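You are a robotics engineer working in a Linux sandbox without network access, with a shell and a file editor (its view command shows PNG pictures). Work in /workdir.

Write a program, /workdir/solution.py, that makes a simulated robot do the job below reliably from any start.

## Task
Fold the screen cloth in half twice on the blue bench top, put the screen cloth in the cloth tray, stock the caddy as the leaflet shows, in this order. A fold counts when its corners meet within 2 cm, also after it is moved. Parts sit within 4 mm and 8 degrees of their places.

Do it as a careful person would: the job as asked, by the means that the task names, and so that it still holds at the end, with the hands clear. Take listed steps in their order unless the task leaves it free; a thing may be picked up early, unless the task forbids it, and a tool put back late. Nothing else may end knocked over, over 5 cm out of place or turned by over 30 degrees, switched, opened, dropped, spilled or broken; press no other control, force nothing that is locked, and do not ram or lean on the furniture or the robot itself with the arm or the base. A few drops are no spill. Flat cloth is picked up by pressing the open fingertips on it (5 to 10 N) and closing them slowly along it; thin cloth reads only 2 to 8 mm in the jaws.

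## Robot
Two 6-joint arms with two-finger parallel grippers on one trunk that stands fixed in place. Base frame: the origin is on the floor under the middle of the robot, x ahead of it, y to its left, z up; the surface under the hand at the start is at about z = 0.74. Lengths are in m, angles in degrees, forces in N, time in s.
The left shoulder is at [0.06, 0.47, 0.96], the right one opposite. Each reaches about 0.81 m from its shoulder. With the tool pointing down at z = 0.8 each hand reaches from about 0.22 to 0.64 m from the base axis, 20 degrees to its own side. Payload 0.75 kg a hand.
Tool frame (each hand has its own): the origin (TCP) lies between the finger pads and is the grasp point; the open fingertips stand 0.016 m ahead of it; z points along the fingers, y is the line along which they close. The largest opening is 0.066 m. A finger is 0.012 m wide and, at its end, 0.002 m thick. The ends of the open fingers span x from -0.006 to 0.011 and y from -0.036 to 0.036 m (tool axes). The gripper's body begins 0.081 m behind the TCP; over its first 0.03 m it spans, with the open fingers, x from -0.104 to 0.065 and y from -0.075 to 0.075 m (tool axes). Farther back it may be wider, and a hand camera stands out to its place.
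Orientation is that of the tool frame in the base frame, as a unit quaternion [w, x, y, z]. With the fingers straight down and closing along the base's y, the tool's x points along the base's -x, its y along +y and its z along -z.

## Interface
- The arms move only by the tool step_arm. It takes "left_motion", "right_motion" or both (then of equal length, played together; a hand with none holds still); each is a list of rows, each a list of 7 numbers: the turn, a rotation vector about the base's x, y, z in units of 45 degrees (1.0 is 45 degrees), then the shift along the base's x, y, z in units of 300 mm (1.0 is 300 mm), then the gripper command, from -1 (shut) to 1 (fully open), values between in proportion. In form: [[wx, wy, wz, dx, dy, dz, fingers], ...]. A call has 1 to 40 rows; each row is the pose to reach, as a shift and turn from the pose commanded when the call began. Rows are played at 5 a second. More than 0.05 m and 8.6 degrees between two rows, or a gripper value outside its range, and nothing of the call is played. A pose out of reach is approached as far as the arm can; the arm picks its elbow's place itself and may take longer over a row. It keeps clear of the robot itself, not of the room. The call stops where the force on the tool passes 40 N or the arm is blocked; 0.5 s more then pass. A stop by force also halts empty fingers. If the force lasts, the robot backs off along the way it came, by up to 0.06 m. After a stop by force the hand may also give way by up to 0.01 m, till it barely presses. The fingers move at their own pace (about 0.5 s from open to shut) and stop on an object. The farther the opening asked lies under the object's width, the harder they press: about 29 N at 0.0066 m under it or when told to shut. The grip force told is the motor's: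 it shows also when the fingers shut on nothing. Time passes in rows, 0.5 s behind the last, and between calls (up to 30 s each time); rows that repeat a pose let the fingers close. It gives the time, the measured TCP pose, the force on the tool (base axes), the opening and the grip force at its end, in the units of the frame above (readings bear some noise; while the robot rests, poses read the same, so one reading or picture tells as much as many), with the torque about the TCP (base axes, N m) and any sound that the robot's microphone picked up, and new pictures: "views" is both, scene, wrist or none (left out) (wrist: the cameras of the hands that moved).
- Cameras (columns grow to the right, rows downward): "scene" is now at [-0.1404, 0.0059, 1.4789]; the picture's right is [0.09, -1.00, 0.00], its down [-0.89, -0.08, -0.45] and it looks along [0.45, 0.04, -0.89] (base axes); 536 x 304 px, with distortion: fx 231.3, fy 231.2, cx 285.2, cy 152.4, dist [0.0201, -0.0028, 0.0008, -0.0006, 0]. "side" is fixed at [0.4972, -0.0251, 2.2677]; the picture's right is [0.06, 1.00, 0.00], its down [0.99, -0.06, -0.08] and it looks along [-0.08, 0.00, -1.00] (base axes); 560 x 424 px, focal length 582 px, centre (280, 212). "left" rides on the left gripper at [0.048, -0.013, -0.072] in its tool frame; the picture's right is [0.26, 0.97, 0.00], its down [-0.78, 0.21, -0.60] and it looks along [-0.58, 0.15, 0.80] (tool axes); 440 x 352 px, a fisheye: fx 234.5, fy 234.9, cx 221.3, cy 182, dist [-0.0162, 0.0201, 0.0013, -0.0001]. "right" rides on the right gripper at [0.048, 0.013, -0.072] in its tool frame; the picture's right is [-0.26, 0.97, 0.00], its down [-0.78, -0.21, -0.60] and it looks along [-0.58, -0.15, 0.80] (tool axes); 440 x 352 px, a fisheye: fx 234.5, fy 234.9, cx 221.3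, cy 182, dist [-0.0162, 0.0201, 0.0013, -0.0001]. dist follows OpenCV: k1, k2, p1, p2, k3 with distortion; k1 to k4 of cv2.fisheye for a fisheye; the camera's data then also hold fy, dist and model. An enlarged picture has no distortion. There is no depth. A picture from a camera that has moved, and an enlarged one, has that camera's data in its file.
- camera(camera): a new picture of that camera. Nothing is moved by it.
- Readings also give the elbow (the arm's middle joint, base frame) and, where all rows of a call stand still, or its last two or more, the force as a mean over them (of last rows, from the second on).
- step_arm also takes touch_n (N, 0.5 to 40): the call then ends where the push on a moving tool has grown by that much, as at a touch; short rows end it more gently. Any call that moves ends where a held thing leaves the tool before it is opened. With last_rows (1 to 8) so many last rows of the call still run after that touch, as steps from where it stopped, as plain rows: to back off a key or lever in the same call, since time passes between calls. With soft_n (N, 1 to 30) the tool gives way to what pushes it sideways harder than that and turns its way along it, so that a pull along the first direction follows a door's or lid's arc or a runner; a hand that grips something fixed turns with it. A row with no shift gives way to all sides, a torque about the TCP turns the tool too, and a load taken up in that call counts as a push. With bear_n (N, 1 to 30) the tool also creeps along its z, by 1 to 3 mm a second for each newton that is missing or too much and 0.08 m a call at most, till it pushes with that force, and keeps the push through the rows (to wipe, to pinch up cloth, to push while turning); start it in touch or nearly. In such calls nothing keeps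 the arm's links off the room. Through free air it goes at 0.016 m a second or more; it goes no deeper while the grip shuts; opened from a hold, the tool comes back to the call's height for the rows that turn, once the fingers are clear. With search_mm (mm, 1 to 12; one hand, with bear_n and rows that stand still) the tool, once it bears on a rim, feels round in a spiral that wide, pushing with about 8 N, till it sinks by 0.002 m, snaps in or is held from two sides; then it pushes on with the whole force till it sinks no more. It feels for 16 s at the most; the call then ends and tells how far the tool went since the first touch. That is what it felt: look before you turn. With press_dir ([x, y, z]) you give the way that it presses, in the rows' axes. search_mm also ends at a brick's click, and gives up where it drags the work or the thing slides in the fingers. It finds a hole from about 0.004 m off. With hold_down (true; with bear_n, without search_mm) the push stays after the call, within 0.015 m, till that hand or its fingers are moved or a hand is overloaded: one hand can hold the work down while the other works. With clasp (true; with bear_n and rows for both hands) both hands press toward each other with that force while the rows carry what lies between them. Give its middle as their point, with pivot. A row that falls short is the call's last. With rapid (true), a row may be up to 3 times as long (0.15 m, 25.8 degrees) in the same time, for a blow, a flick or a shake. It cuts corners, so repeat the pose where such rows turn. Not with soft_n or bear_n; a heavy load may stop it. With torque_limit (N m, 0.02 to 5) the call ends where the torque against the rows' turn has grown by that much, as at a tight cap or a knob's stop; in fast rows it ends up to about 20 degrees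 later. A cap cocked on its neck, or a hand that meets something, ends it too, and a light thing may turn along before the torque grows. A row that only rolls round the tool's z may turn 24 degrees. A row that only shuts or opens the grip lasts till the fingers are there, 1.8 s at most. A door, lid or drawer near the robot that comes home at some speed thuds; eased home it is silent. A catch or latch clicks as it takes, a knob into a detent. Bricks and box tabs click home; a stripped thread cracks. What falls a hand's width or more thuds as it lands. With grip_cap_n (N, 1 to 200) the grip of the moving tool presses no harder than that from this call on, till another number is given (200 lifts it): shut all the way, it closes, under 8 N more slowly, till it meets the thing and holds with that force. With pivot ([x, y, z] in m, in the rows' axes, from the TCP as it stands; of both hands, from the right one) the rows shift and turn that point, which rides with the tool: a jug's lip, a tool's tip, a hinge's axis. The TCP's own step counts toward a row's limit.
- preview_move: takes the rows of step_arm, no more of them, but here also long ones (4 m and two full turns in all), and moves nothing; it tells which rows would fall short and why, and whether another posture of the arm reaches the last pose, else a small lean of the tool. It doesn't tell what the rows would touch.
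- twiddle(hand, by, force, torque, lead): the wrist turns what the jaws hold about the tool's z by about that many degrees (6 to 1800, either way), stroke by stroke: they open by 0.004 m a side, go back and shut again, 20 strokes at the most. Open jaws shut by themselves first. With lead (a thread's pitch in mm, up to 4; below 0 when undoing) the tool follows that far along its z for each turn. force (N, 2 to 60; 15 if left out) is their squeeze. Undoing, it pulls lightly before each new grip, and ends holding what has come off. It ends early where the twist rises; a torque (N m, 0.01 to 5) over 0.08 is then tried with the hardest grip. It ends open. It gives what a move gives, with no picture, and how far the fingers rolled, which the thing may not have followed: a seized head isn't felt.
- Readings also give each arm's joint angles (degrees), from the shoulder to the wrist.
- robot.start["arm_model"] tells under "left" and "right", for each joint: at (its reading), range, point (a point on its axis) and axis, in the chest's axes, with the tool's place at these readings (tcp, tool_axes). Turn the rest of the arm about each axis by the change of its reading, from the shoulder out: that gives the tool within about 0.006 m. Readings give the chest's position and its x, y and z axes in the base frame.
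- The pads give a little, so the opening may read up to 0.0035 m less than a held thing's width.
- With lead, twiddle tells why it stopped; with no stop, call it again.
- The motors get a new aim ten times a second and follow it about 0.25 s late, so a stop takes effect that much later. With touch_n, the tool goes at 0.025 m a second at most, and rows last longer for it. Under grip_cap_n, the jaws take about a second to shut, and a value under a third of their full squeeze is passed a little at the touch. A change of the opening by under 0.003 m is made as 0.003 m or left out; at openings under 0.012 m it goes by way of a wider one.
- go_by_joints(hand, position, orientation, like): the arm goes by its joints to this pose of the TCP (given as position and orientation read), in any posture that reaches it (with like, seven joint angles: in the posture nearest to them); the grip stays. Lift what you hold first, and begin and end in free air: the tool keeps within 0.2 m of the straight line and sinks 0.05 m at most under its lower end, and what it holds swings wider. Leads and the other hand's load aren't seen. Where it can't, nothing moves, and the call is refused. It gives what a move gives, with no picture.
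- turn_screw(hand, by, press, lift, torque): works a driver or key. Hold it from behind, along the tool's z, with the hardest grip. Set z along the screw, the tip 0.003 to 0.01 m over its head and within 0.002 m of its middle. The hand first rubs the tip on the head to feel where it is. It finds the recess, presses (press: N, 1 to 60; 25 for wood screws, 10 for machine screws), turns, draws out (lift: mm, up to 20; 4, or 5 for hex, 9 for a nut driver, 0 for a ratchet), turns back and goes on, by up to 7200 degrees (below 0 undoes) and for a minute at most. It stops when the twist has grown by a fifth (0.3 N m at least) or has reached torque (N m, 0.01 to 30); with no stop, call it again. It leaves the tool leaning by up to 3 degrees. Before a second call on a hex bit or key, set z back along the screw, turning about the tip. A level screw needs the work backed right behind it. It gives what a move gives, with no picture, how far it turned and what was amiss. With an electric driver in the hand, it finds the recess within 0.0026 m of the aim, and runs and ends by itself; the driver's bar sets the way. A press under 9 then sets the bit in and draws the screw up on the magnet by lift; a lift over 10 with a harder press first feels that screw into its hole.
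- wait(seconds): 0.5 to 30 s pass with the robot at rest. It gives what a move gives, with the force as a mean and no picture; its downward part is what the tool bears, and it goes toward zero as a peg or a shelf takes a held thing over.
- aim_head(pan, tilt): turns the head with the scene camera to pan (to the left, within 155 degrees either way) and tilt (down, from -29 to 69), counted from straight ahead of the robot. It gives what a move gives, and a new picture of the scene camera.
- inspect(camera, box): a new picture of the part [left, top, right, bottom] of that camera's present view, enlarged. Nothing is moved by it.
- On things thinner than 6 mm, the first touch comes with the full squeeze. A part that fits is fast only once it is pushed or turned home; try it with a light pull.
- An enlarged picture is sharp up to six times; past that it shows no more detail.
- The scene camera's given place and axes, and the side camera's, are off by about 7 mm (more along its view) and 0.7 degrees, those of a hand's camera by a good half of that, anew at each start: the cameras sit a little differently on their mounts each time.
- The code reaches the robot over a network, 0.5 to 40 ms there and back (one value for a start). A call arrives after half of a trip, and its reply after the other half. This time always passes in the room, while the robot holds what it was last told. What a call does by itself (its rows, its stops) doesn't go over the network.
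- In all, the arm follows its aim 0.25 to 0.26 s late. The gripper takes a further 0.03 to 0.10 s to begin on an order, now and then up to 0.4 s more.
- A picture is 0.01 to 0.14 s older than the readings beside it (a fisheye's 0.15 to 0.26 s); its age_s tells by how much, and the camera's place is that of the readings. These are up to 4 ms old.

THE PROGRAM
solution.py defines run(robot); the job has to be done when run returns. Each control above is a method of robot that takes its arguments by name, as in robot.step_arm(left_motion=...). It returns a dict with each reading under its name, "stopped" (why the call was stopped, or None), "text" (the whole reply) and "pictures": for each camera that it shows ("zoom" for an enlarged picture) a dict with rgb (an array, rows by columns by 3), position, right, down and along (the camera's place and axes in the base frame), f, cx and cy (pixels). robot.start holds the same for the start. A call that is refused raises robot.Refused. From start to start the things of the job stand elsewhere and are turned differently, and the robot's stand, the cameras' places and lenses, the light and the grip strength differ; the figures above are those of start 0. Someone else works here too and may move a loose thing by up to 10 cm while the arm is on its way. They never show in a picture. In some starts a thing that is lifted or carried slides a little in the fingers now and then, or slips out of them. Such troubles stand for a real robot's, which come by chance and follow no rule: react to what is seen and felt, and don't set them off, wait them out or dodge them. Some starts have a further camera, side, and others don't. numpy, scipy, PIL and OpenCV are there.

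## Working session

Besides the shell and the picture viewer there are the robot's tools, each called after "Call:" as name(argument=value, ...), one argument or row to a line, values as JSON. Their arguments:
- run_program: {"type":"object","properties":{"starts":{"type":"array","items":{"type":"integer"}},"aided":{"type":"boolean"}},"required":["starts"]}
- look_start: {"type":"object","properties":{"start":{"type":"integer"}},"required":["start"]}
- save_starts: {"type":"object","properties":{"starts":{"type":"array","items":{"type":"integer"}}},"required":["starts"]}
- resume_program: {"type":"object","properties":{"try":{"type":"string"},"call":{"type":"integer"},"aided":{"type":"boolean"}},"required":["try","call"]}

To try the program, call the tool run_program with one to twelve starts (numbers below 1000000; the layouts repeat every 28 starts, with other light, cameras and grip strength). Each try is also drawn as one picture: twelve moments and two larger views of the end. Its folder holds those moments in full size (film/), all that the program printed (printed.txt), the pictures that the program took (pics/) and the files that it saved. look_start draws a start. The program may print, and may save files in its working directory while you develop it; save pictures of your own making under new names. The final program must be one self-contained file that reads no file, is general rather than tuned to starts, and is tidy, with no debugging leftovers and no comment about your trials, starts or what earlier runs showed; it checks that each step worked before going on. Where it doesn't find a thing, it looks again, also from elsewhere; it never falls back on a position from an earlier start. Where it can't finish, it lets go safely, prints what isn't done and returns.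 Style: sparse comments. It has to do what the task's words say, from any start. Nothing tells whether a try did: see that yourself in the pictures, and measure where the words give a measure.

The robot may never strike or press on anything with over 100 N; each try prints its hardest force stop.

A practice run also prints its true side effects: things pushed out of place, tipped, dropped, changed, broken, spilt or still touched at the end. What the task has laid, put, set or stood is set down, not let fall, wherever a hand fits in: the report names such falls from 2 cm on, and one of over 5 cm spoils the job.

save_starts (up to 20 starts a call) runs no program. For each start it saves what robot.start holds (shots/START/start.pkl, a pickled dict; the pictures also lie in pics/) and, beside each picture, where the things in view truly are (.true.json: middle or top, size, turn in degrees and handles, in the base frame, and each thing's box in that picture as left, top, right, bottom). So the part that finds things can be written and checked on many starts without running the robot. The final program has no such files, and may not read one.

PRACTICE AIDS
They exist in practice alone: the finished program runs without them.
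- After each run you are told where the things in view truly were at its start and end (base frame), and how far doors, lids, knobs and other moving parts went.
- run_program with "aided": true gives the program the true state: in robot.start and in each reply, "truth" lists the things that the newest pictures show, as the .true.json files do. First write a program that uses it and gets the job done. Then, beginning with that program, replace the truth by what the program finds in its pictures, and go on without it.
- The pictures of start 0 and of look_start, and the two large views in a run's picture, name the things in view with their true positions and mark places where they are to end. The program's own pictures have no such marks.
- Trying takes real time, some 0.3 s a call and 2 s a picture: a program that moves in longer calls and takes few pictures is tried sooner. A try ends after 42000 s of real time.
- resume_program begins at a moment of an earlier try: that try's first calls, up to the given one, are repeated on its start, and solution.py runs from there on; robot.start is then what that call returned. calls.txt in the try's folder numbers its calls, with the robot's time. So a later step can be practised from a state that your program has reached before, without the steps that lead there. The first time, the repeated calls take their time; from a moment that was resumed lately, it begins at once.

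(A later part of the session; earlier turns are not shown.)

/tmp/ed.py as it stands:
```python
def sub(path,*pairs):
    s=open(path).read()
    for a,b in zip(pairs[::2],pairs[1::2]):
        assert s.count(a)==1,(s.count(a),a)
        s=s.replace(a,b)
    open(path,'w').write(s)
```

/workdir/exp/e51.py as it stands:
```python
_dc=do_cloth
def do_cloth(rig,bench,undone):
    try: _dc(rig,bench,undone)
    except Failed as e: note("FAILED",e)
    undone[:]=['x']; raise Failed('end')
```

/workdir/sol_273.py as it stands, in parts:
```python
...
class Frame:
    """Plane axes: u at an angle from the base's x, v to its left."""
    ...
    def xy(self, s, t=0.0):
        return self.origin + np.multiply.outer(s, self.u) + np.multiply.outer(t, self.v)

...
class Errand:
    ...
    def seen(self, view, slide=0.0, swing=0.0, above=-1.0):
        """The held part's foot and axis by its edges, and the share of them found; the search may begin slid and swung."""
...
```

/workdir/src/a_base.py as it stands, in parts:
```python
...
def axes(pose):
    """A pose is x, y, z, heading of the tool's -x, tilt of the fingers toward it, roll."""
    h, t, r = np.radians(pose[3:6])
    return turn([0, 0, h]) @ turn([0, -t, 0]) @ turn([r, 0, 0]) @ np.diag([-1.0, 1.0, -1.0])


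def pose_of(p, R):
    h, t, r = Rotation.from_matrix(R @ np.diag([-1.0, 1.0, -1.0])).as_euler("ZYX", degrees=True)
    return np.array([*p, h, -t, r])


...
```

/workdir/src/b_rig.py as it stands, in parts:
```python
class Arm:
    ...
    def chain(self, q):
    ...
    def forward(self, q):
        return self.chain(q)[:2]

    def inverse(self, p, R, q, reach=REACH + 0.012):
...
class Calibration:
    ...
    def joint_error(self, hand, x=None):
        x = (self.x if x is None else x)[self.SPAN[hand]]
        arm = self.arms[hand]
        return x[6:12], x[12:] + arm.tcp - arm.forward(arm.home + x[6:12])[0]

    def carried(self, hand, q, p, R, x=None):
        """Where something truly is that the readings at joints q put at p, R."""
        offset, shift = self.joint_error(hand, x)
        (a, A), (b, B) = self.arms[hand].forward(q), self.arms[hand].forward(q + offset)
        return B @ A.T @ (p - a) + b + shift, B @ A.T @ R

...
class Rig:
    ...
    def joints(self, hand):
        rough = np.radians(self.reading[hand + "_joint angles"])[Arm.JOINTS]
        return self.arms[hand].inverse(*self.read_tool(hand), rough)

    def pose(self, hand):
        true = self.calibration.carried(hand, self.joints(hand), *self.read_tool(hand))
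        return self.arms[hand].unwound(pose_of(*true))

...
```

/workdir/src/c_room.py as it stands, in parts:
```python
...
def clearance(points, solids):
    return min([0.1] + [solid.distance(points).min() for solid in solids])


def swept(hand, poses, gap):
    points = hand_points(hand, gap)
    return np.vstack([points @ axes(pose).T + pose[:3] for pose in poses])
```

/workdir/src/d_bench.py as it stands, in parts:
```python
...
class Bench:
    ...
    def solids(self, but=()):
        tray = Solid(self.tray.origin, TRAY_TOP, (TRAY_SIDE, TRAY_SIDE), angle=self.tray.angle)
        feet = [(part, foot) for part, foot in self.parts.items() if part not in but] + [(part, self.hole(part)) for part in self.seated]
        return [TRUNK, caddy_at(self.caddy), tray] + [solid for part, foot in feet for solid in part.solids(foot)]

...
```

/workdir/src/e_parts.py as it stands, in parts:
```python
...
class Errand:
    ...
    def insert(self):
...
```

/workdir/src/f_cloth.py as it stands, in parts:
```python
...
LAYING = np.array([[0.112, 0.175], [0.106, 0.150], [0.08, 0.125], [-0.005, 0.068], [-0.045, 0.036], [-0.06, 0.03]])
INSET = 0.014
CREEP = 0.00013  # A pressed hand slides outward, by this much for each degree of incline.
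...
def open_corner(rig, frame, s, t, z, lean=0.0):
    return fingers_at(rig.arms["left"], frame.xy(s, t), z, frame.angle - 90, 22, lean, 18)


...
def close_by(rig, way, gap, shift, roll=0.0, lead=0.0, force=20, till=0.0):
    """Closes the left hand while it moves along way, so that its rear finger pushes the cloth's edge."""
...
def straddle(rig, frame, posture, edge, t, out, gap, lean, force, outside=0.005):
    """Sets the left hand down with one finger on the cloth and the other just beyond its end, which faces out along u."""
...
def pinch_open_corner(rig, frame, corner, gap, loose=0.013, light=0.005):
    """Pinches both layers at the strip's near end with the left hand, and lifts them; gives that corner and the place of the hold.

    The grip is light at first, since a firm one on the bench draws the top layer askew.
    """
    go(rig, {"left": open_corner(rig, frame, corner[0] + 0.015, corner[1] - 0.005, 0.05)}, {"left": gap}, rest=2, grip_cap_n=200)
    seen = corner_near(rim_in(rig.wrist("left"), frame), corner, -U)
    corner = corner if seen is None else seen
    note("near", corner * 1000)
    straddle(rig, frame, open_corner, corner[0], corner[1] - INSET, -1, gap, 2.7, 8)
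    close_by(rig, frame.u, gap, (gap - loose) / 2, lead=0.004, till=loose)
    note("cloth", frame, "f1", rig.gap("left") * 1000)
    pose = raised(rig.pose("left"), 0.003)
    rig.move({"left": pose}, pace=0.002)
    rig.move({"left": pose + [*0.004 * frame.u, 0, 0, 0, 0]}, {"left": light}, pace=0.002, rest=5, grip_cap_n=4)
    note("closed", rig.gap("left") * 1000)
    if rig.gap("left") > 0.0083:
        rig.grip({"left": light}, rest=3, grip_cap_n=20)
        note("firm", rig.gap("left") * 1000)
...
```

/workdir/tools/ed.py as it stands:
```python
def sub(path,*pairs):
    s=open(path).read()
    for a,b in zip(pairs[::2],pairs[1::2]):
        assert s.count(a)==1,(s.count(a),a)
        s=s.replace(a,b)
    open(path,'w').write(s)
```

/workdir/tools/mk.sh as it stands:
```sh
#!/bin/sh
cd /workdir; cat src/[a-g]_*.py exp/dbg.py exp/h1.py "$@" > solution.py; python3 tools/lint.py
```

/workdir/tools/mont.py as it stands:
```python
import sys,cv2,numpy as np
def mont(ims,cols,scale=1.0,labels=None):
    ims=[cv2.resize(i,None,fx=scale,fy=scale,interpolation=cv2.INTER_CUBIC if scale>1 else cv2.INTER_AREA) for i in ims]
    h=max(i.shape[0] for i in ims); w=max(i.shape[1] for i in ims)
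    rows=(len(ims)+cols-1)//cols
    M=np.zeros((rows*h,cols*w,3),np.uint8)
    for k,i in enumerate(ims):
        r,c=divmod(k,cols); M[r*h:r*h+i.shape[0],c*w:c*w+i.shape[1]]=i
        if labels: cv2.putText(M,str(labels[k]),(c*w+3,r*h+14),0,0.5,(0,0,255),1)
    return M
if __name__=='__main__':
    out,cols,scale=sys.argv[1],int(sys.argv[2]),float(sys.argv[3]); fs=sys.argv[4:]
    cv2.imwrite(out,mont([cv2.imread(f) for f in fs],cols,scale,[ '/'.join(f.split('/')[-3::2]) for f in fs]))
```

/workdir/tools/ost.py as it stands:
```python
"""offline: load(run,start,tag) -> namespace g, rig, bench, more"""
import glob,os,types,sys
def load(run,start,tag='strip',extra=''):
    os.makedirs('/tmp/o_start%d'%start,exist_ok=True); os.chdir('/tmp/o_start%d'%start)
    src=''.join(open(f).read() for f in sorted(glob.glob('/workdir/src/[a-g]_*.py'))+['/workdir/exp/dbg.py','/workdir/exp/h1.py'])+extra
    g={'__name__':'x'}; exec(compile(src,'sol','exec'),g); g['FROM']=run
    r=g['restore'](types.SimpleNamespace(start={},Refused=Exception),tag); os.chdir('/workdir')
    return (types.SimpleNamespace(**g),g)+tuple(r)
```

```bash
cd /workdir && cat > /tmp/rk.py <<'EOF'
import sys,glob,numpy as np; sys.path.insert(0,'/workdir/tools')
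from ost import load
np.set_printoptions(precision=1,suppress=True,linewidth=200)
for run,starts in (('241',range(474,485)),('238',(430,431,459,460,463,466,467,468,469,470,471,472)),('226',(358,424,426,441,465))):
  for st in starts:
    G,g,rig,b,frame,near=load(run,st)
    arm=rig.arms['left']; pose=G.open_corner(rig,frame,near[0]+0.03,near[1]-0.014,0,-2.7)
    off,sh=rig.calibration.joint_error('left')
    q=arm.inverse(pose[:3]-sh,G.axes(pose),rig.joints('left')+off)-off; q0=q.copy()
    p,R=arm.forward(q); heel=p+R@[G.PAD_X,0,G.TIP]; tl=0
    for _ in range(20):
        _,_,points,dirs=arm.chain(q)
        J=np.c_[np.c_[np.cross(dirs,heel-points),dirs].T, np.r_[0,0,0,frame.u*0.5,0]]
        s=np.linalg.lstsq(J,np.r_[0,0,0,-frame.v*np.radians(18)/20,0],rcond=None)[0]; q=q+s[:6]; tl+=s[6]*0.5
    P=G.pose_of(*rig.calibration.carried('left',q,*arm.forward(q)))
    print(st,st%28,np.degrees(q0),np.degrees(q-q0),'tilt %.1f'%np.degrees(tl),P[3:],'trunk %.0f'%(1000*G.clearance(G.swept('left',[P],0.02),[G.TRUNK])),'all %.0f'%(1000*G.clearance(G.swept('left',[P],0.02),b.solids()[1:])))
EOF
python3 /tmp/rk.py
```

```text
474 26 [ 44.8803  28.3405 119.8852  40.2601  19.2912 -77.4245] [  8.2042  -1.6956   8.9574  -0.5603 -24.7771   1.2234] tilt 1.0 [-93.5067  20.5485  22.3146] trunk 36 all 68
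475 27 [  44.6113   25.6736  125.1115   52.1762   19.3368 -100.4948] [ 10.1968  -1.8403   6.9912   1.7305 -23.7793   0.0562] tilt -4.5 [-100.8721   16.9152   21.8298] trunk -1 all 32
476 0 [ 46.1457  24.9473 126.6893  55.3684  16.1631 -96.6821] [ 10.7504  -1.1206   6.1479   1.7796 -23.8293   0.4681] tilt -5.1 [-101.0195   16.848    21.9673] trunk -3 all 61
477 1 [ 43.2557  25.4797 125.0622  51.7516  22.1581 -92.7843] [  9.9378  -2.5386   7.2664   1.3612 -23.229    0.2885] tilt -2.9 [-96.5218  18.9398  22.0543] trunk -2 all 64
478 2 [ 50.2723  27.7326 120.75    43.9182  17.2889 -83.3512] [  8.6007  -1.27     8.081   -0.1297 -24.2726   0.7938] tilt 0.2 [-98.1952  20.6589  22.2207] trunk 1 all 45
479 3 [ 49.533   27.1747 121.7309  48.1007  15.7674 -88.4441] [  9.1119  -0.9604   7.2259   0.4637 -23.9034   0.2843] tilt -2.3 [-101.5135   19.4849   22.1018] trunk -0 all 46
480 4 [ 47.8909  24.9016 126.7157  53.5797  14.2658 -94.5169] [ 10.4367  -0.6714   6.1784   1.3941 -23.7399   0.8393] tilt -3.7 [-99.3803  17.743   21.924 ] trunk -1 all 100
481 5 [ 45.987   29.1342 117.4745  40.5493  18.6621 -81.403 ] [  7.8817  -1.5141   8.8299  -0.6822 -24.6549   0.5668] tilt 0.2 [-96.8702  20.4656  22.2213] trunk 34 all 46
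482 6 [  42.7809   22.4487  132.8997   60.7617   15.6066 -108.5748] [ 12.7921  -1.0014   5.1928   3.3326 -24.2387   1.4815] tilt -6.9 [-97.6824  12.9616  20.9652] trunk -3 all 69
483 7 [ 49.4846  27.2206 121.3982  46.221   16.4437 -80.3955] [  8.8528  -1.1371   7.6039   0.127  -23.9696   0.5447] tilt -0.7 [-98.5628  21.1238  22.1509] trunk 1 all 27
484 8 [ 45.0576  25.4637 125.8323  52.8666  18.616  -94.0244] [ 10.2539  -1.7201   6.7456   1.5413 -23.4818   0.4872] tilt -3.5 [-97.7686  17.7765  21.8655] trunk -3 all 82
430 10 [ 47.7635  25.3342 125.9477  50.1386  14.1676 -91.3481] [  9.9541  -0.6362   6.7033   1.1469 -23.8933   0.9092] tilt -2.4 [-97.5204  18.0999  21.7998] trunk 3 all 83
431 11 [ 47.9123  23.2019 130.4928  54.6479  11.932  -86.8149] [ 11.0446  -0.1716   5.6793   1.8407 -23.4981   1.6748] tilt -1.6 [-91.2368  17.5672  21.7533] trunk -5 all 100
459 11 [ 48.0251  23.0724 131.3228  57.4104  12.8387 -92.8146] [ 11.5539  -0.4019   5.3476   2.1583 -23.4181   1.7798] tilt -3.2 [-94.1152  15.9966  21.4026] trunk -11 all 100
460 12 [ 45.6844  23.8333 129.8364  60.5544  16.0093 -98.4178] [ 11.7215  -1.1638   5.2378   2.4632 -23.5013   0.9418] tilt -5.4 [-97.5335  15.8874  21.8298] trunk -12 all 98
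463 15 [ 49.4848  24.7016 127.2724  48.6784  14.3061 -94.0361] [ 10.1004  -0.6357   6.9525   1.3926 -24.1628   1.1424] tilt -2.4 [-100.0147   16.7021   21.5193] trunk -5 all 60
466 18 [ 49.7946  25.4324 125.7351  49.908   16.3517 -90.5129] [  9.9382  -1.1528   6.9769   1.1822 -23.8048   0.8413] tilt -2.5 [-100.7611   18.2868   21.8255] trunk -11 all 97
467 19 [  47.0567   24.2161  129.5324   53.7518   14.6752 -100.4125] [ 11.0464  -0.7694   6.1406   2.0429 -23.7241   1.4552] tilt -3.4 [-96.6407  15.5661  21.2486] trunk -2 all 74
468 20 [ 45.1362  25.9133 124.487   53.0632  18.0548 -93.9479] [ 10.02    -1.5648   6.6731   1.2539 -23.4701   0.2475] tilt -3.6 [-98.1911  18.2085  22.0588] trunk -1 all 35
469 21 [  44.1722   23.0738  131.3555   57.6725   16.1802 -104.0438] [ 11.9047  -1.1718   5.7062   2.7724 -23.7698   1.2998] tilt -5.2 [-96.6799  14.5736  21.138 ] trunk -11 all 100
470 22 [ 50.2104  27.7224 120.0638  42.5272  16.6006 -77.625 ] [  8.3533  -1.1142   8.2627  -0.2631 -24.5263   0.6525] tilt 0.5 [-98.347   21.1507  22.3078] trunk 1 all 44
471 23 [  43.0246   24.0571  128.7353   56.992    17.1272 -101.7741] [ 11.4017  -1.3735   5.9999   2.4716 -23.9633   0.5402] tilt -5.9 [-98.8785  14.9927  21.5886] trunk -3 all 66
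472 24 [ 48.5594  25.563  125.4893  48.3684  17.3877 -90.8574] [  9.7938  -1.3805   7.3434   1.1658 -23.9322   0.8352] tilt -2.4 [-100.3464   17.2295   21.6335] trunk -7 all 82
358 22 [ 50.969   27.6567 120.2344  43.1686  16.313  -77.9564] [  8.4233  -1.0497   8.1167  -0.2316 -24.4423   0.6408] tilt 0.6 [-98.4015  21.0403  22.3267] trunk -3 all 46
424 4 [ 48.4088  25.1267 126.276   52.1978  14.5313 -93.4207] [ 10.2227  -0.7339   6.4254   1.2848 -23.7615   0.834 ] tilt -3.2 [-99.3391  18.1155  21.8699] trunk -2 all 100
426 6 [  41.6786   22.8712  131.5979   57.2258   17.7722 -109.0911] [ 12.3994  -1.5299   6.0882   3.5628 -24.6179   0.7536] tilt -7.3 [-100.7985   12.5913   20.8952] trunk -0 all 63
441 21 [  43.9991   22.0232  133.9404   62.7543   15.5891 -109.2062] [ 13.0449  -1.0378   4.8113   3.4939 -23.9254   1.6866] tilt -6.6 [-96.4927  13.3052  20.9587] trunk -14 all 100
465 17 [ 49.0263  25.9985 124.4271  45.985   16.7364 -88.222 ] [  9.3373  -1.2      7.654    0.6386 -24.1141   1.0391] tilt -0.7 [-97.437   18.6766  21.9829] trunk -1 all 30
```

```bash
cd /workdir && python3 tools/mont.py v/b.png 6 0.4 runs/274_start474/s_0{09,12,15,18,21,24}l.png runs/275_start477/s_0{09,12,15,18,21,24}l.png runs/276_start474/s_0{09,12,15,18,21,24}l.png; python3 -c "
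import cv2;print(cv2.imread('/workdir/v/b.png').shape)"
```

```text
(528, 1056, 3)
```

View /workdir/v/b.png

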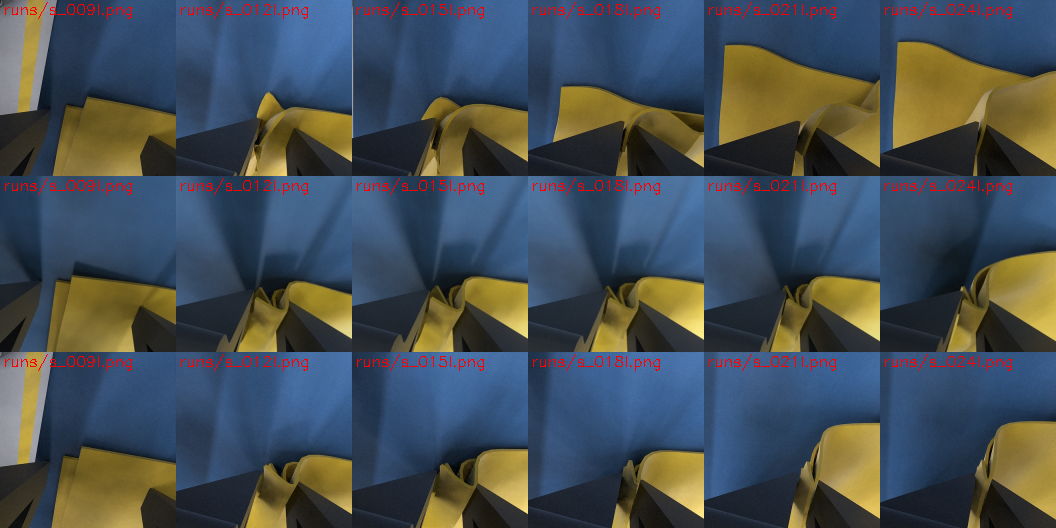

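```bash
cd /workdir && python3 - <<'EOF'
import sys; sys.path.insert(0,'tools')
from ed import sub
sub('src/f_cloth.py',"""    straddle(rig, frame, open_corner, corner[0], corner[1] - INSET, -1, gap, 2.7, 8)
    close_by(rig, frame.u, gap,""","""    slant = Frame(frame.xy(*corner - INSET * V), frame.angle + 5)
    straddle(rig, slant, open_corner, 0.0, 0.0, -1, gap, 2.7, 8)
    close_by(rig, slant.u, gap,""","INSET = 0.014","INSET = 0.0185",
"    corner = corner if seen is None else seen\n","    corner = corner if seen is None else np.array([seen[0], max(seen[1], corner[1] - 0.003)])\n")
EOF
grep -h -B1 "N near" runs/241_*/log.txt runs/238_*/log.txt | grep -v "^--" | paste - - | sed 's/.*c3,c2//' | awk '{print}' | cut -c1-140 | head -30
```

```text
SAVE strip 57	N near #59 [-148.2   70.8]
 (150 55) (-146 59) 0.0	N near #79 [-145.8   69.6]
SAVE strip 56	N near #58 [-147.9   68.7]
SAVE strip 72	N near #74 [-150.    70.1]
SAVE strip 61	N near #63 [-152.1   68.1]
 (146 60) (-150 61) 0.0	N near #83 [-149.4   63.1]
SAVE strip 58	N near #60 [-147.1   67.8]
SAVE strip 57	N near #59 [-148.5   70.5]
SAVE strip 86	N near #88 [-151.    69.3]
 (147 62) (-146 62) 0.0	N near #107 [-149.5   70.3]
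 (147 62) (-147 63) 0.0	N near #127 [-149.7   71.5]
 (147 62) (-146 62) 0.0	N near #147 [-148.4   71.3]
SAVE strip 81	N near #83 [-143.9   66.8]
SAVE strip 78	N near #80 [-147.7   68.4]
SAVE strip 60	N near #62 [-146.1   67.4]
SAVE strip 77	N near #79 [-150.9   70.6]
 (147 57) (-145 60) 0.0	N near #102 [-147.7   65.7]
 (151 59) (-147 68) [-147.5   72.4] [155.4  68.9] [nan  3.]	N near #74 [-147.    71.9]
N lifted #92 10.5 1.0	N near #96 [-144.9   70.4]
 (146 61) (-152 67) [-151.4   71.5] [151.5  70.5] [nan  3.]	N near #61 [-152.1   70.5]
 (146 62) (-152 64) [-151.1   70.8] [151.9  69.4] [nan  4.]	N near #61 [-152.2   68.8]
 (147 68) (-152 66) [-151.5   71.4] [151.8  74.5] [nan -1.]	N near #61 [-152.3   71. ]
 (144 64) (-154 63) [-151.9   68.4] [151.5  70.4] [nan 1.6]	N near #60 [-151.9   66.9]
 (140 62) (-158 60) [-157.1   68.1] [148.2  68.9] [nan 2.5]	N near #82 [-157.8   63.8]
 (147 61) (-151 68) [-150.1   71.7] [153.5  68.2] [nan 4.9]	N near #62 [-149.9   69.7]
 (150 58) (-148 63) [-147.5   70.7] [156.   67.4] [nan 4.3]	N near #58 [-148.    68.8]
 (145 56) (-152 60) [-151.6   68.5] [152.5  67.1] [nan 3.2]	N near #104 [-149.9   68.9]
 (150 62) (-148 66) [-146.5   71.3] [155.8  70.8] [nan 1.8]	N near #74 [-147.2   69.4]
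 (146 67) (-152 66) [-151.5   71.5] [151.8  72.3] [nan 2.6]	N near #85 [-152.4   69.5]
 (144 65) (-155 65) [-153.4   70.1] [149.4  73. ] [ nan -0.2]	N near #59 [-153.7   67. ]
```

```bash
cd /workdir && sed -i 's/max(seen\[1\], corner\[1\] - 0.003)/max(seen[1], corner[1] - 0.0015)/' src/f_cloth.py && tools/mk.sh exp/e51.py
```

```text
(no output)
```

Call:
run_program(
  starts=[498,513,519,511,504,506,474,477,480,484,463,430],
  aided=true,
)

```text
start 498: the program ran to its end; ended at 310 s after 216 calls; force stops 0; side effects: none; picture: runs/278_start498/film.png
truly, at the start (base frame, m): screen cloth middle [0.412, 0.011, 0.741], its own corners [[0.261, 0.159, 0.741], [0.263, -0.139, 0.741], [0.562, -0.132, 0.742], [0.558, 0.157, 0.741]], 99% lying open; blue bench top top [0.585, -0.025, 0.74], turned -90.0 degrees; cloth tray inside top [0.435, 0.31, 0.744], turned -90.0 degrees; cleaning caddy middle [0.577, -0.285, 0.754], turned -97.0 degrees; solvent bottle middle [0.511, -0.472, 0.793], turned 170.0 degrees; screen spray middle [0.366, -0.189, 0.794], turned -3.0 degrees; finger cot tube middle [0.316, -0.332, 0.775], turned 171.0 degrees; air blower middle [0.382, -0.337, 0.794], turned 148.0 degrees; swab tube middle [0.463, -0.348, 0.783], turned 85.0 degrees; lens brush middle [0.312, -0.475, 0.78], turned 7.0 degrees; inspection torch middle [0.297, -0.263, 0.782], turned -175.0 degrees; sticker tub middle [0.367, -0.267, 0.769], turned 161.0 degrees; cloth tray middle [0.435, 0.31, 0.752], turned -90.0 degrees
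truly, at the end (base frame, m): screen cloth middle [0.432, 0.34, 0.748], its own corners [[0.498, 0.268, 0.747], [0.493, 0.264, 0.748], [0.495, 0.271, 0.761], [0.495, 0.272, 0.745]], 26% lying open; blue bench top top [0.585, -0.025, 0.74], turned -90.0 degrees; cloth tray inside top [0.435, 0.31, 0.744], turned -90.0 degrees; cleaning caddy middle [0.577, -0.285, 0.754], turned -97.0 degrees; solvent bottle middle [0.511, -0.472, 0.793], turned 170.0 degrees; screen spray middle [0.419, -0.425, 0.794], turned -39.0 degrees; finger cot tube middle [0.316, -0.332, 0.775], turned 171.0 degrees; air blower middle [0.382, -0.337, 0.794], turned 148.0 degrees; swab tube middle [0.463, -0.348, 0.783], turned 85.0 degrees; lens brush middle [0.312, -0.475, 0.78], turned 7.0 degrees; inspection torch middle [0.297, -0.263, 0.782], turned -175.0 degrees; sticker tub middle [0.367, -0.267, 0.769], turned 161.0 degrees; cloth tray middle [0.435, 0.31, 0.752], turned -90.0 degrees
Stopped: end. Not done: x.

start 513: the program ran to its end; ended at 238 s after 159 calls; force stops 0; side effects: none; picture: runs/278_start513/film.png
truly, at the start (base frame, m): screen cloth middle [0.484, 0.059, 0.741], its own corners [[0.342, 0.216, 0.741], [0.327, -0.082, 0.741], [0.625, -0.092, 0.742], [0.638, 0.196, 0.741]], 100% lying open; blue bench top top [0.585, 0.025, 0.74], turned -90.0 degrees; cloth tray inside top [0.435, 0.36, 0.744], turned -90.0 degrees; cleaning caddy middle [0.507, -0.409, 0.754], turned -89.0 degrees; solvent bottle middle [0.352, -0.357, 0.793], turned -1.0 degrees; screen spray middle [0.339, -0.222, 0.794], turned 50.0 degrees; finger cot tube middle [0.291, -0.343, 0.775], turned -10.0 degrees; air blower middle [0.602, -0.226, 0.794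], turned 103.0 degrees; swab tube middle [0.274, -0.485, 0.783], turned -42.0 degrees; lens brush middle [0.284, -0.113, 0.78], turned 97.0 degrees; inspection torch middle [0.351, -0.512, 0.782], turned 6.0 degrees; sticker tub middle [0.36, -0.143, 0.769], turned -89.0 degrees; leaflet middle [0.771, -0.227, 0.873], turned -97.0 degrees; cloth tray middle [0.435, 0.36, 0.752], turned -90.0 degrees
truly, at the end (base frame, m): screen cloth middle [0.429, 0.378, 0.748], its own corners [[0.496, 0.31, 0.747], [0.494, 0.296, 0.745], [0.497, 0.308, 0.752], [0.49, 0.312, 0.745]], 26% lying open; blue bench top top [0.585, 0.025, 0.74], turned -90.0 degrees; cloth tray inside top [0.435, 0.36, 0.744], turned -90.0 degrees; cleaning caddy middle [0.507, -0.409, 0.754], turned -89.0 degrees; solvent bottle middle [0.352, -0.357, 0.793], turned -1.0 degrees; screen spray middle [0.339, -0.222, 0.794], turned 50.0 degrees; finger cot tube middle [0.291, -0.343, 0.775], turned -10.0 degrees; air blower middle [0.602, -0.226, 0.794], turned 103.0 degrees; swab tube middle [0.274, -0.485, 0.783], turned -42.0 degrees; lens brush middle [0.284, -0.113, 0.78], turned 97.0 degrees; inspection torch middle [0.351, -0.512, 0.782], turned 6.0 degrees; sticker tub middle [0.36, -0.143, 0.769], turned -89.0 degrees; cloth tray middle [0.435, 0.36, 0.752], turned -90.0 degrees; red lead middle [0.392, -0.915, 0.742]
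Stopped: end. Not done: x.

start 519: the program ran to its end; ended at 229 s after 155 calls; force stops 0; side effects: none; picture: runs/278_start519/film.png
truly, at the start (base frame, m): screen cloth middle [0.467, 0.057, 0.741], its own corners [[0.309, 0.198, 0.741], [0.325, -0.1, 0.741], [0.623, -0.079, 0.742], [0.606, 0.209, 0.741]], 100% lying open; blue bench top top [0.585, 0.025, 0.74], turned -90.0 degrees; cloth tray inside top [0.435, 0.36, 0.744], turned -90.0 degrees; cleaning caddy middle [0.585, -0.282, 0.754], turned -89.0 degrees; solvent bottle middle [0.546, -0.467, 0.793], turned 120.0 degrees; screen spray middle [0.347, -0.14, 0.794], turned -118.0 degrees; finger cot tube middle [0.433, -0.196, 0.775], turned -109.0 degrees; air blower middle [0.339, -0.456, 0.794], turned -77.0 degrees; swab tube middle [0.383, -0.323, 0.783], turned 75.0 degrees; lens brush middle [0.282, -0.282, 0.78], turned -89.0 degrees; inspection torch middle [0.331, -0.317, 0.782], turned 164.0 degrees; sticker tub middle [0.282, -0.205, 0.769], turned 43.0 degrees; leaflet middle [0.766, -0.265, 0.873], turned -90.0 degrees
truly, at the end (base frame, m): screen cloth middle [0.432, 0.375, 0.748], its own corners [[0.504, 0.305, 0.747], [0.497, 0.301, 0.753], [0.494, 0.307, 0.76], [0.501, 0.308, 0.745]], 27% lying open; blue bench top top [0.585, 0.025, 0.74], turned -90.0 degrees; cloth tray inside top [0.435, 0.36, 0.744], turned -90.0 degrees; cleaning caddy middle [0.585, -0.282, 0.754], turned -89.0 degrees; solvent bottle middle [0.546, -0.467, 0.793], turned 120.0 degrees; screen spray middle [0.347, -0.14, 0.794], turned -118.0 degrees; finger cot tube middle [0.433, -0.196, 0.775], turned -109.0 degrees; air blower middle [0.339, -0.456, 0.794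], turned -77.0 degrees; swab tube middle [0.383, -0.323, 0.783], turned 75.0 degrees; lens brush middle [0.282, -0.282, 0.78], turned -89.0 degrees; inspection torch middle [0.331, -0.317, 0.782], turned 164.0 degrees; sticker tub middle [0.282, -0.205, 0.769], turned 43.0 degrees; cloth tray middle [0.435, 0.36, 0.752], turned -90.0 degrees; red lead middle [0.392, -0.915, 0.742]
Stopped: end. Not done: x.

start 511: the program ran to its end; ended at 244 s after 173 calls; force stops 0; side effects: none; picture: runs/278_start511/film.png
truly, at the start (base frame, m): screen cloth middle [0.418, 0.014, 0.741], its own corners [[0.25, 0.142, 0.741], [0.289, -0.153, 0.741], [0.584, -0.109, 0.742], [0.545, 0.177, 0.741]], 100% lying open; blue bench top top [0.535, -0.025, 0.74], turned -90.0 degrees; cloth tray inside top [0.385, 0.31, 0.744], turned -90.0 degrees; cleaning caddy middle [0.491, -0.402, 0.754], turned -100.0 degrees; solvent bottle middle [0.251, -0.336, 0.793], turned -157.0 degrees; screen spray middle [0.341, -0.402, 0.794], turned 72.0 degrees; finger cot tube middle [0.331, -0.223, 0.775], turned -139.0 degrees; air blower middle [0.351, -0.326, 0.794], turned -103.0 degrees; swab tube middle [0.206, -0.4, 0.783], turned 161.0 degrees; lens brush middle [0.498, -0.223, 0.78], turned -71.0 degrees; inspection torch middle [0.243, -0.488, 0.782], turned -122.0 degrees; sticker tub middle [0.27, -0.187, 0.769], turned 3.0 degrees; cloth tray middle [0.385, 0.31, 0.752], turned -90.0 degrees
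truly, at the end (base frame, m): screen cloth middle [0.385, 0.321, 0.748], its own corners [[0.457, 0.25, 0.746], [0.453, 0.248, 0.757], [0.455, 0.262, 0.761], [0.452, 0.254, 0.745]], 26% lying open; blue bench top top [0.535, -0.025, 0.74], turned -90.0 degrees; cloth tray inside top [0.385, 0.31, 0.744], turned -90.0 degrees; cleaning caddy middle [0.491, -0.402, 0.754], turned -100.0 degrees; solvent bottle middle [0.251, -0.336, 0.793], turned -157.0 degrees; screen spray middle [0.341, -0.402, 0.794], turned 72.0 degrees; finger cot tube middle [0.331, -0.223, 0.775], turned -139.0 degrees; air blower middle [0.351, -0.326, 0.794], turned -103.0 degrees; swab tube middle [0.206, -0.4, 0.783], turned 161.0 degrees; lens brush middle [0.498, -0.223, 0.78], turned -71.0 degrees; inspection torch middle [0.243, -0.488, 0.782], turned -122.0 degrees; sticker tub middle [0.27, -0.187, 0.769], turned 3.0 degrees; cloth tray middle [0.385, 0.31, 0.752], turned -90.0 degrees
Stopped: end. Not done: x.

start 504: the program ran to its end; ended at 281 s after 173 calls; force stops 0; side effects: none; picture: runs/278_start504/film.png
truly, at the start (base frame, m): screen cloth middle [0.464, 0.05, 0.741], its own corners [[0.311, 0.196, 0.741], [0.317, -0.102, 0.741], [0.616, -0.091, 0.742], [0.608, 0.198, 0.741]], 100% lying open; blue bench top top [0.585, 0.025, 0.74], turned -90.0 degrees; cloth tray inside top [0.435, 0.36, 0.744], turned -90.0 degrees; cleaning caddy middle [0.556, -0.33, 0.754], turned -74.0 degrees; solvent bottle middle [0.334, -0.441, 0.793], turned -14.0 degrees; screen spray middle [0.368, -0.203, 0.794], turned -9.0 degrees; finger cot tube middle [0.37, -0.274, 0.775], turned 73.0 degrees; air blower middle [0.42, -0.138, 0.794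], turned -169.0 degrees; swab tube middle [0.403, -0.399, 0.783], turned 125.0 degrees; lens brush middle [0.353, -0.151, 0.78], turned 36.0 degrees; inspection torch middle [0.256, -0.43, 0.782], turned -157.0 degrees; sticker tub middle [0.292, -0.26, 0.769], turned 70.0 degrees
truly, at the end (base frame, m): screen cloth middle [0.429, 0.378, 0.748], its own corners [[0.503, 0.307, 0.747], [0.492, 0.304, 0.756], [0.491, 0.309, 0.76], [0.5, 0.31, 0.745]], 26% lying open; blue bench top top [0.585, 0.025, 0.74], turned -90.0 degrees; cloth tray inside top [0.435, 0.36, 0.744], turned -90.0 degrees; cleaning caddy middle [0.556, -0.33, 0.754], turned -74.0 degrees; solvent bottle middle [0.334, -0.441, 0.793], turned -14.0 degrees; screen spray middle [0.368, -0.203, 0.794], turned -9.0 degrees; finger cot tube middle [0.37, -0.274, 0.775], turned 73.0 degrees; air blower middle [0.319, -0.349, 0.794], turned 173.0 degrees; swab tube middle [0.403, -0.399, 0.783], turned 125.0 degrees; lens brush middle [0.353, -0.151, 0.78], turned 36.0 degrees; inspection torch middle [0.256, -0.43, 0.782], turned -157.0 degrees; sticker tub middle [0.292, -0.26, 0.769], turned 70.0 degrees; cloth tray middle [0.435, 0.36, 0.752], turned -90.0 degrees; red lead middle [0.392, -0.915, 0.742]
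Stopped: end. Not done: x.

start 506: the program ran to its end; ended at 285 s after 204 calls; force stops 0; side effects: none; picture: runs/278_start506/film.png
truly, at the start (base frame, m): screen cloth middle [0.481, -0.008, 0.741], its own corners [[0.313, 0.12, 0.741], [0.352, -0.175, 0.741], [0.647, -0.131, 0.742], [0.608, 0.155, 0.741]], 100% lying open; blue bench top top [0.585, -0.025, 0.74], turned -90.0 degrees; cloth tray inside top [0.435, 0.31, 0.744], turned -90.0 degrees; cleaning caddy middle [0.577, -0.279, 0.754], turned -90.0 degrees; solvent bottle middle [0.414, -0.362, 0.793], turned -158.0 degrees; screen spray middle [0.302, -0.279, 0.794], turned 130.0 degrees; finger cot tube middle [0.563, -0.492, 0.775], turned -1.0 degrees; air blower middle [0.291, -0.413, 0.794], turned 99.0 degrees; swab tube middle [0.467, -0.485, 0.783], turned -121.0 degrees; lens brush middle [0.429, -0.276, 0.78], turned -69.0 degrees; inspection torch middle [0.362, -0.579, 0.782], turned 43.0 degrees; sticker tub middle [0.374, -0.206, 0.769], turned -63.0 degrees; cloth tray middle [0.435, 0.31, 0.752], turned -90.0 degrees
truly, at the end (base frame, m): screen cloth middle [0.445, 0.325, 0.749], its own corners [[0.529, 0.285, 0.745], [0.524, 0.257, 0.747], [0.522, 0.27, 0.747], [0.516, 0.275, 0.745]], 26% lying open; blue bench top top [0.585, -0.025, 0.74], turned -90.0 degrees; cloth tray inside top [0.435, 0.31, 0.744], turned -90.0 degrees; cleaning caddy middle [0.577, -0.279, 0.754], turned -90.0 degrees; solvent bottle middle [0.414, -0.362, 0.793], turned -158.0 degrees; screen spray middle [0.302, -0.279, 0.794], turned 130.0 degrees; finger cot tube middle [0.563, -0.492, 0.775], turned -1.0 degrees; air blower middle [0.291, -0.413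, 0.794], turned 99.0 degrees; swab tube middle [0.467, -0.485, 0.783], turned -121.0 degrees; lens brush middle [0.429, -0.276, 0.78], turned -69.0 degrees; inspection torch middle [0.362, -0.579, 0.782], turned 43.0 degrees; sticker tub middle [0.374, -0.206, 0.769], turned -63.0 degrees; cloth tray middle [0.435, 0.31, 0.752], turned -90.0 degrees
Stopped: end. Not done: x.

start 474: the program ran to its end; ended at 238 s after 157 calls; force stops 0; side effects: none; picture: runs/278_start474/film.png
truly, at the start (base frame, m): screen cloth middle [0.482, 0.06, 0.741], its own corners [[0.323, 0.198, 0.741], [0.343, -0.098, 0.741], [0.64, -0.073, 0.742], [0.619, 0.214, 0.741]], 100% lying open; blue bench top top [0.635, 0.025, 0.74], turned -90.0 degrees; cloth tray inside top [0.485, 0.36, 0.744], turned -90.0 degrees; cleaning caddy middle [0.604, -0.38, 0.754], turned 75.0 degrees; solvent bottle middle [0.412, -0.305, 0.793], turned 83.0 degrees; screen spray middle [0.473, -0.381, 0.794], turned 127.0 degrees; finger cot tube middle [0.458, -0.194, 0.775], turned 31.0 degrees; air blower middle [0.422, -0.475, 0.794], turned -167.0 degrees; swab tube middle [0.301, -0.421, 0.783], turned -62.0 degrees; lens brush middle [0.645, -0.109, 0.78], turned 153.0 degrees; inspection torch middle [0.476, -0.254, 0.782], turned -149.0 degrees; sticker tub middle [0.372, -0.154, 0.769], turned 71.0 degrees
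truly, at the end (base frame, m): screen cloth middle [0.479, 0.375, 0.748], its own corners [[0.549, 0.302, 0.747], [0.539, 0.298, 0.757], [0.538, 0.308, 0.761], [0.545, 0.304, 0.745]], 26% lying open; blue bench top top [0.635, 0.025, 0.74], turned -90.0 degrees; cloth tray inside top [0.485, 0.36, 0.744], turned -90.0 degrees; cleaning caddy middle [0.604, -0.38, 0.754], turned 75.0 degrees; solvent bottle middle [0.412, -0.305, 0.793], turned 83.0 degrees; screen spray middle [0.473, -0.381, 0.794], turned 127.0 degrees; finger cot tube middle [0.458, -0.194, 0.775], turned 31.0 degrees; air blower middle [0.422, -0.475, 0.794], turned -167.0 degrees; swab tube middle [0.301, -0.421, 0.783], turned -62.0 degrees; lens brush middle [0.645, -0.109, 0.78], turned 153.0 degrees; inspection torch middle [0.476, -0.254, 0.782], turned -149.0 degrees; sticker tub middle [0.372, -0.154, 0.769], turned 71.0 degrees; cloth tray middle [0.485, 0.36, 0.752], turned -90.0 degrees; red lead middle [0.442, -0.915, 0.742]
Stopped: end. Not done: x.

start 477: the program ran to its end; ended at 240 s after 159 calls; force stops 0; side effects: none; picture: runs/278_start477/film.png
truly, at the start (base frame, m): screen cloth middle [0.454, 0.068, 0.741], its own corners [[0.282, 0.191, 0.741], [0.33, -0.103, 0.741], [0.624, -0.05, 0.742], [0.576, 0.234, 0.741]], 100% lying open; blue bench top top [0.585, 0.025, 0.74], turned -90.0 degrees; cloth tray inside top [0.435, 0.36, 0.744], turned -90.0 degrees; cleaning caddy middle [0.59, -0.249, 0.754], turned -90.0 degrees; solvent bottle middle [0.393, -0.485, 0.793], turned -72.0 degrees; screen spray middle [0.276, -0.143, 0.794], turned -8.0 degrees; finger cot tube middle [0.443, -0.18, 0.775], turned 6.0 degrees; air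 blower middle [0.414, -0.249, 0.794], turned -133.0 degrees; swab tube middle [0.472, -0.348, 0.783], turned 159.0 degrees; lens brush middle [0.32, -0.318, 0.78], turned 58.0 degrees; inspection torch middle [0.305, -0.407, 0.782], turned 4.0 degrees; sticker tub middle [0.323, -0.252, 0.769], turned -159.0 degrees; leaflet middle [0.777, -0.223, 0.873], turned -90.0 degrees
truly, at the end (base frame, m): screen cloth middle [0.427, 0.38, 0.748], its own corners [[0.494, 0.306, 0.747], [0.488, 0.299, 0.758], [0.49, 0.312, 0.76], [0.489, 0.309, 0.745]], 26% lying open; blue bench top top [0.585, 0.025, 0.74], turned -90.0 degrees; cloth tray inside top [0.435, 0.36, 0.744], turned -90.0 degrees; cleaning caddy middle [0.59, -0.249, 0.754], turned -90.0 degrees; solvent bottle middle [0.393, -0.485, 0.793], turned -72.0 degrees; screen spray middle [0.276, -0.143, 0.794], turned -8.0 degrees; finger cot tube middle [0.443, -0.18, 0.775], turned 6.0 degrees; air blower middle [0.414, -0.249, 0.794], turned -133.0 degrees; swab tube middle [0.472, -0.348, 0.783], turned 159.0 degrees; lens brush middle [0.32, -0.318, 0.78], turned 58.0 degrees; inspection torch middle [0.305, -0.407, 0.782], turned 4.0 degrees; sticker tub middle [0.323, -0.252, 0.769], turned -159.0 degrees; cloth tray middle [0.435, 0.36, 0.752], turned -90.0 degrees; red lead middle [0.392, -0.915, 0.742]
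Stopped: end. Not done: x.

start 480: the program ran to its end; ended at 298 s after 178 calls; force stops 0; side effects: none; picture: runs/278_start480/film.png
truly, at the start (base frame, m): screen cloth middle [0.408, 0.162, 0.741], its own corners [[0.249, 0.301, 0.741], [0.268, 0.004, 0.741], [0.566, 0.028, 0.742], [0.545, 0.316, 0.741]], 100% lying open; blue bench top top [0.535, 0.125, 0.74], turned -90.0 degrees; cloth tray inside top [0.385, 0.46, 0.744], turned -90.0 degrees; cleaning caddy middle [0.465, -0.237, 0.754], turned -92.0 degrees; solvent bottle middle [0.212, -0.112, 0.793], turned -21.0 degrees; screen spray middle [0.48, -0.032, 0.794], turned -90.0 degrees; finger cot tube middle [0.293, -0.414, 0.775], turned 147.0 degrees; air blower middle [0.338, -0.203, 0.794], turned -84.0 degrees; swab tube middle [0.289, -0.329, 0.783], turned 60.0 degrees; lens brush middle [0.314, -0.14, 0.78], turned -93.0 degrees; inspection torch middle [0.256, -0.038, 0.782], turned 156.0 degrees; sticker tub middle [0.225, -0.371, 0.769], turned -43.0 degrees; cloth tray middle [0.385, 0.46, 0.752], turned -90.0 degrees; leaflet middle [0.702, -0.089, 0.873], turned -78.0 degrees
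truly, at the end (base frame, m): screen cloth middle [0.383, 0.468, 0.748], its own corners [[0.459, 0.4, 0.746], [0.454, 0.397, 0.757], [0.454, 0.409, 0.76], [0.451, 0.401, 0.745]], 27% lying open; blue bench top top [0.535, 0.125, 0.74], turned -90.0 degrees; cloth tray inside top [0.385, 0.46, 0.744], turned -90.0 degrees; cleaning caddy middle [0.465, -0.237, 0.754], turned -92.0 degrees; solvent bottle middle [0.212, -0.112, 0.793], turned -21.0 degrees; screen spray middle [0.562, -0.42, 0.794], turned -130.0 degrees; finger cot tube middle [0.293, -0.414, 0.775], turned 147.0 degrees; air blower middle [0.338, -0.203, 0.794], turned -84.0 degrees; swab tube middle [0.289, -0.329, 0.783], turned 60.0 degrees; lens brush middle [0.314, -0.14, 0.78], turned -93.0 degrees; inspection torch middle [0.375, -0.431, 0.782], turned 99.0 degrees; sticker tub middle [0.225, -0.371, 0.769], turned -43.0 degrees; cloth tray middle [0.385, 0.46, 0.752], turned -90.0 degrees; red lead middle [0.342, -0.815, 0.742]; red power plug middle [0.49, -0.78, 0.745], turned -90.0 degrees; red usb plug middle [0.488, -0.85, 0.744], turned -90.0 degrees
Stopped: end. Not done: x.

start 484: the program ran to its end; ended at 270 s after 176 calls; force stops 0; side effects: none; picture: runs/278_start484/film.png
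truly, at the start (base frame, m): screen cloth middle [0.482, 0.098, 0.741], its own corners [[0.336, 0.251, 0.741], [0.329, -0.047, 0.741], [0.627, -0.049, 0.742], [0.632, 0.239, 0.741]], 99% lying open; blue bench top top [0.585, 0.075, 0.74], turned -90.0 degrees; cloth tray inside top [0.435, 0.41, 0.744], turned -90.0 degrees; cleaning caddy middle [0.576, -0.251, 0.754], turned -91.0 degrees; solvent bottle middle [0.423, -0.086, 0.793], turned 175.0 degrees; screen spray middle [0.421, -0.44, 0.794], turned -120.0 degrees; finger cot tube middle [0.366, -0.113, 0.775], turned -18.0 degrees; air blower middle [0.34, -0.398, 0.794], turned -88.0 degrees; swab tube middle [0.439, -0.245, 0.783], turned -105.0 degrees; lens brush middle [0.369, -0.183, 0.78], turned 39.0 degrees; inspection torch middle [0.273, -0.37, 0.782], turned 85.0 degrees; sticker tub middle [0.3, -0.183, 0.769], turned -180.0 degrees; leaflet middle [0.784, -0.128, 0.873], turned -96.0 degrees
truly, at the end (base frame, m): screen cloth middle [0.428, 0.43, 0.748], its own corners [[0.502, 0.36, 0.746], [0.493, 0.355, 0.758], [0.492, 0.361, 0.761], [0.494, 0.362, 0.745]], 26% lying open; blue bench top top [0.585, 0.075, 0.74], turned -90.0 degrees; cloth tray inside top [0.435, 0.41, 0.744], turned -90.0 degrees; cleaning caddy middle [0.576, -0.251, 0.754], turned -91.0 degrees; solvent bottle middle [0.344, -0.261, 0.793], turned 165.0 degrees; screen spray middle [0.421, -0.44, 0.794], turned -120.0 degrees; finger cot tube middle [0.366, -0.113, 0.775], turned -18.0 degrees; air blower middle [0.34, -0.398, 0.794], turned -88.0 degrees; swab tube middle [0.439, -0.245, 0.783], turned -105.0 degrees; lens brush middle [0.369, -0.183, 0.78], turned 39.0 degrees; inspection torch middle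 [0.273, -0.37, 0.782], turned 85.0 degrees; sticker tub middle [0.3, -0.183, 0.769], turned -180.0 degrees; cloth tray middle [0.435, 0.41, 0.752], turned -90.0 degrees; red lead middle [0.392, -0.865, 0.742]; red power plug middle [0.54, -0.83, 0.745], turned -90.0 degrees
Stopped: end. Not done: x.

start 463: the program ran to its end; ended at 239 s after 165 calls; force stops 0; side effects: none; picture: runs/278_start463/film.png
truly, at the start (base frame, m): screen cloth middle [0.467, 0.057, 0.741], its own corners [[0.309, 0.198, 0.741], [0.325, -0.099, 0.741], [0.623, -0.078, 0.742], [0.606, 0.21, 0.741]], 100% lying open; blue bench top top [0.585, 0.025, 0.74], turned -90.0 degrees; cloth tray inside top [0.435, 0.36, 0.744], turned -90.0 degrees; cleaning caddy middle [0.585, -0.282, 0.754], turned -89.0 degrees; solvent bottle middle [0.546, -0.467, 0.793], turned 120.0 degrees; screen spray middle [0.347, -0.14, 0.794], turned -118.0 degrees; finger cot tube middle [0.433, -0.196, 0.775], turned -109.0 degrees; air blower middle [0.339, -0.456, 0.794], turned -77.0 degrees; swab tube middle [0.383, -0.323, 0.783], turned 75.0 degrees; lens brush middle [0.282, -0.281, 0.78], turned -89.0 degrees; inspection torch middle [0.331, -0.317, 0.782], turned 164.0 degrees; sticker tub middle [0.282, -0.205, 0.769], turned 43.0 degrees
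truly, at the end (base frame, m): screen cloth middle [0.435, 0.369, 0.748], its own corners [[0.509, 0.303, 0.746], [0.508, 0.296, 0.754], [0.509, 0.312, 0.758], [0.499, 0.304, 0.745]], 27% lying open; blue bench top top [0.585, 0.025, 0.74], turned -90.0 degrees; cloth tray inside top [0.435, 0.36, 0.744], turned -90.0 degrees; cleaning caddy middle [0.585, -0.282, 0.754], turned -89.0 degrees; solvent bottle middle [0.546, -0.467, 0.793], turned 120.0 degrees; screen spray middle [0.347, -0.14, 0.794], turned -118.0 degrees; finger cot tube middle [0.433, -0.196, 0.775], turned -109.0 degrees; air blower middle [0.339, -0.456, 0.794], turned -77.0 degrees; swab tube middle [0.383, -0.323, 0.783], turned 75.0 degrees; lens brush middle [0.282, -0.281, 0.78], turned -89.0 degrees; inspection torch middle [0.331, -0.317, 0.782], turned 164.0 degrees; sticker tub middle [0.282, -0.205, 0.769], turned 43.0 degrees; cloth tray middle [0.435, 0.36, 0.752], turned -90.0 degrees; red lead middle [0.392, -0.915, 0.742]
Stopped: end. Not done: x.

start 430: the program ran to its end; ended at 310 s after 204 calls; force stops 0; side effects: none; picture: runs/278_start430/film.png
truly, at the start (base frame, m): screen cloth middle [0.427, 0.119, 0.741], its own corners [[0.254, 0.241, 0.741], [0.304, -0.053, 0.741], [0.598, 0.002, 0.742], [0.548, 0.286, 0.741]], 100% lying open; blue bench top top [0.585, 0.075, 0.74], turned -90.0 degrees; cloth tray inside top [0.435, 0.41, 0.744], turned -90.0 degrees; cleaning caddy middle [0.546, -0.3, 0.754], turned 111.0 degrees; solvent bottle middle [0.306, -0.212, 0.793], turned 126.0 degrees; screen spray middle [0.442, -0.128, 0.794], turned 157.0 degrees; finger cot tube middle [0.386, -0.201, 0.775], turned 99.0 degrees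; air blower middle [0.305, -0.398, 0.794], turned 1.0 degrees; swab tube middle [0.361, -0.3, 0.783], turned -80.0 degrees; lens brush middle [0.324, -0.114, 0.78], turned -101.0 degrees; inspection torch middle [0.319, -0.469, 0.782], turned -78.0 degrees; sticker tub middle [0.269, -0.044, 0.769], turned -130.0 degrees
truly, at the end (base frame, m): screen cloth middle [0.438, 0.432, 0.748], its own corners [[0.508, 0.363, 0.747], [0.504, 0.358, 0.756], [0.502, 0.364, 0.756], [0.504, 0.367, 0.745]], 26% lying open; blue bench top top [0.585, 0.075, 0.74], turned -90.0 degrees; cloth tray inside top [0.435, 0.41, 0.744], turned -90.0 degrees; cleaning caddy middle [0.546, -0.3, 0.754], turned 111.0 degrees; solvent bottle middle [0.306, -0.212, 0.793], turned 126.0 degrees; screen spray middle [0.442, -0.128, 0.794], turned 157.0 degrees; finger cot tube middle [0.386, -0.201, 0.775], turned 99.0 degrees; air blower middle [0.305, -0.398, 0.794], turned 1.0 degrees; swab tube middle [0.361, -0.3, 0.783], turned -80.0 degrees; lens brush middle [0.324, -0.114, 0.78], turned -101.0 degrees; inspection torch middle [0.319, -0.469, 0.782], turned -78.0 degrees; sticker tub middle [0.274, -0.296, 0.769], turned -153.0 degrees; cloth tray middle [0.435, 0.41, 0.752], turned -90.0 degrees; red lead middle [0.392, -0.865, 0.742]; red power plug middle [0.54, -0.83, 0.745], turned -90.0 degrees
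Stopped: end. Not done: x.
```

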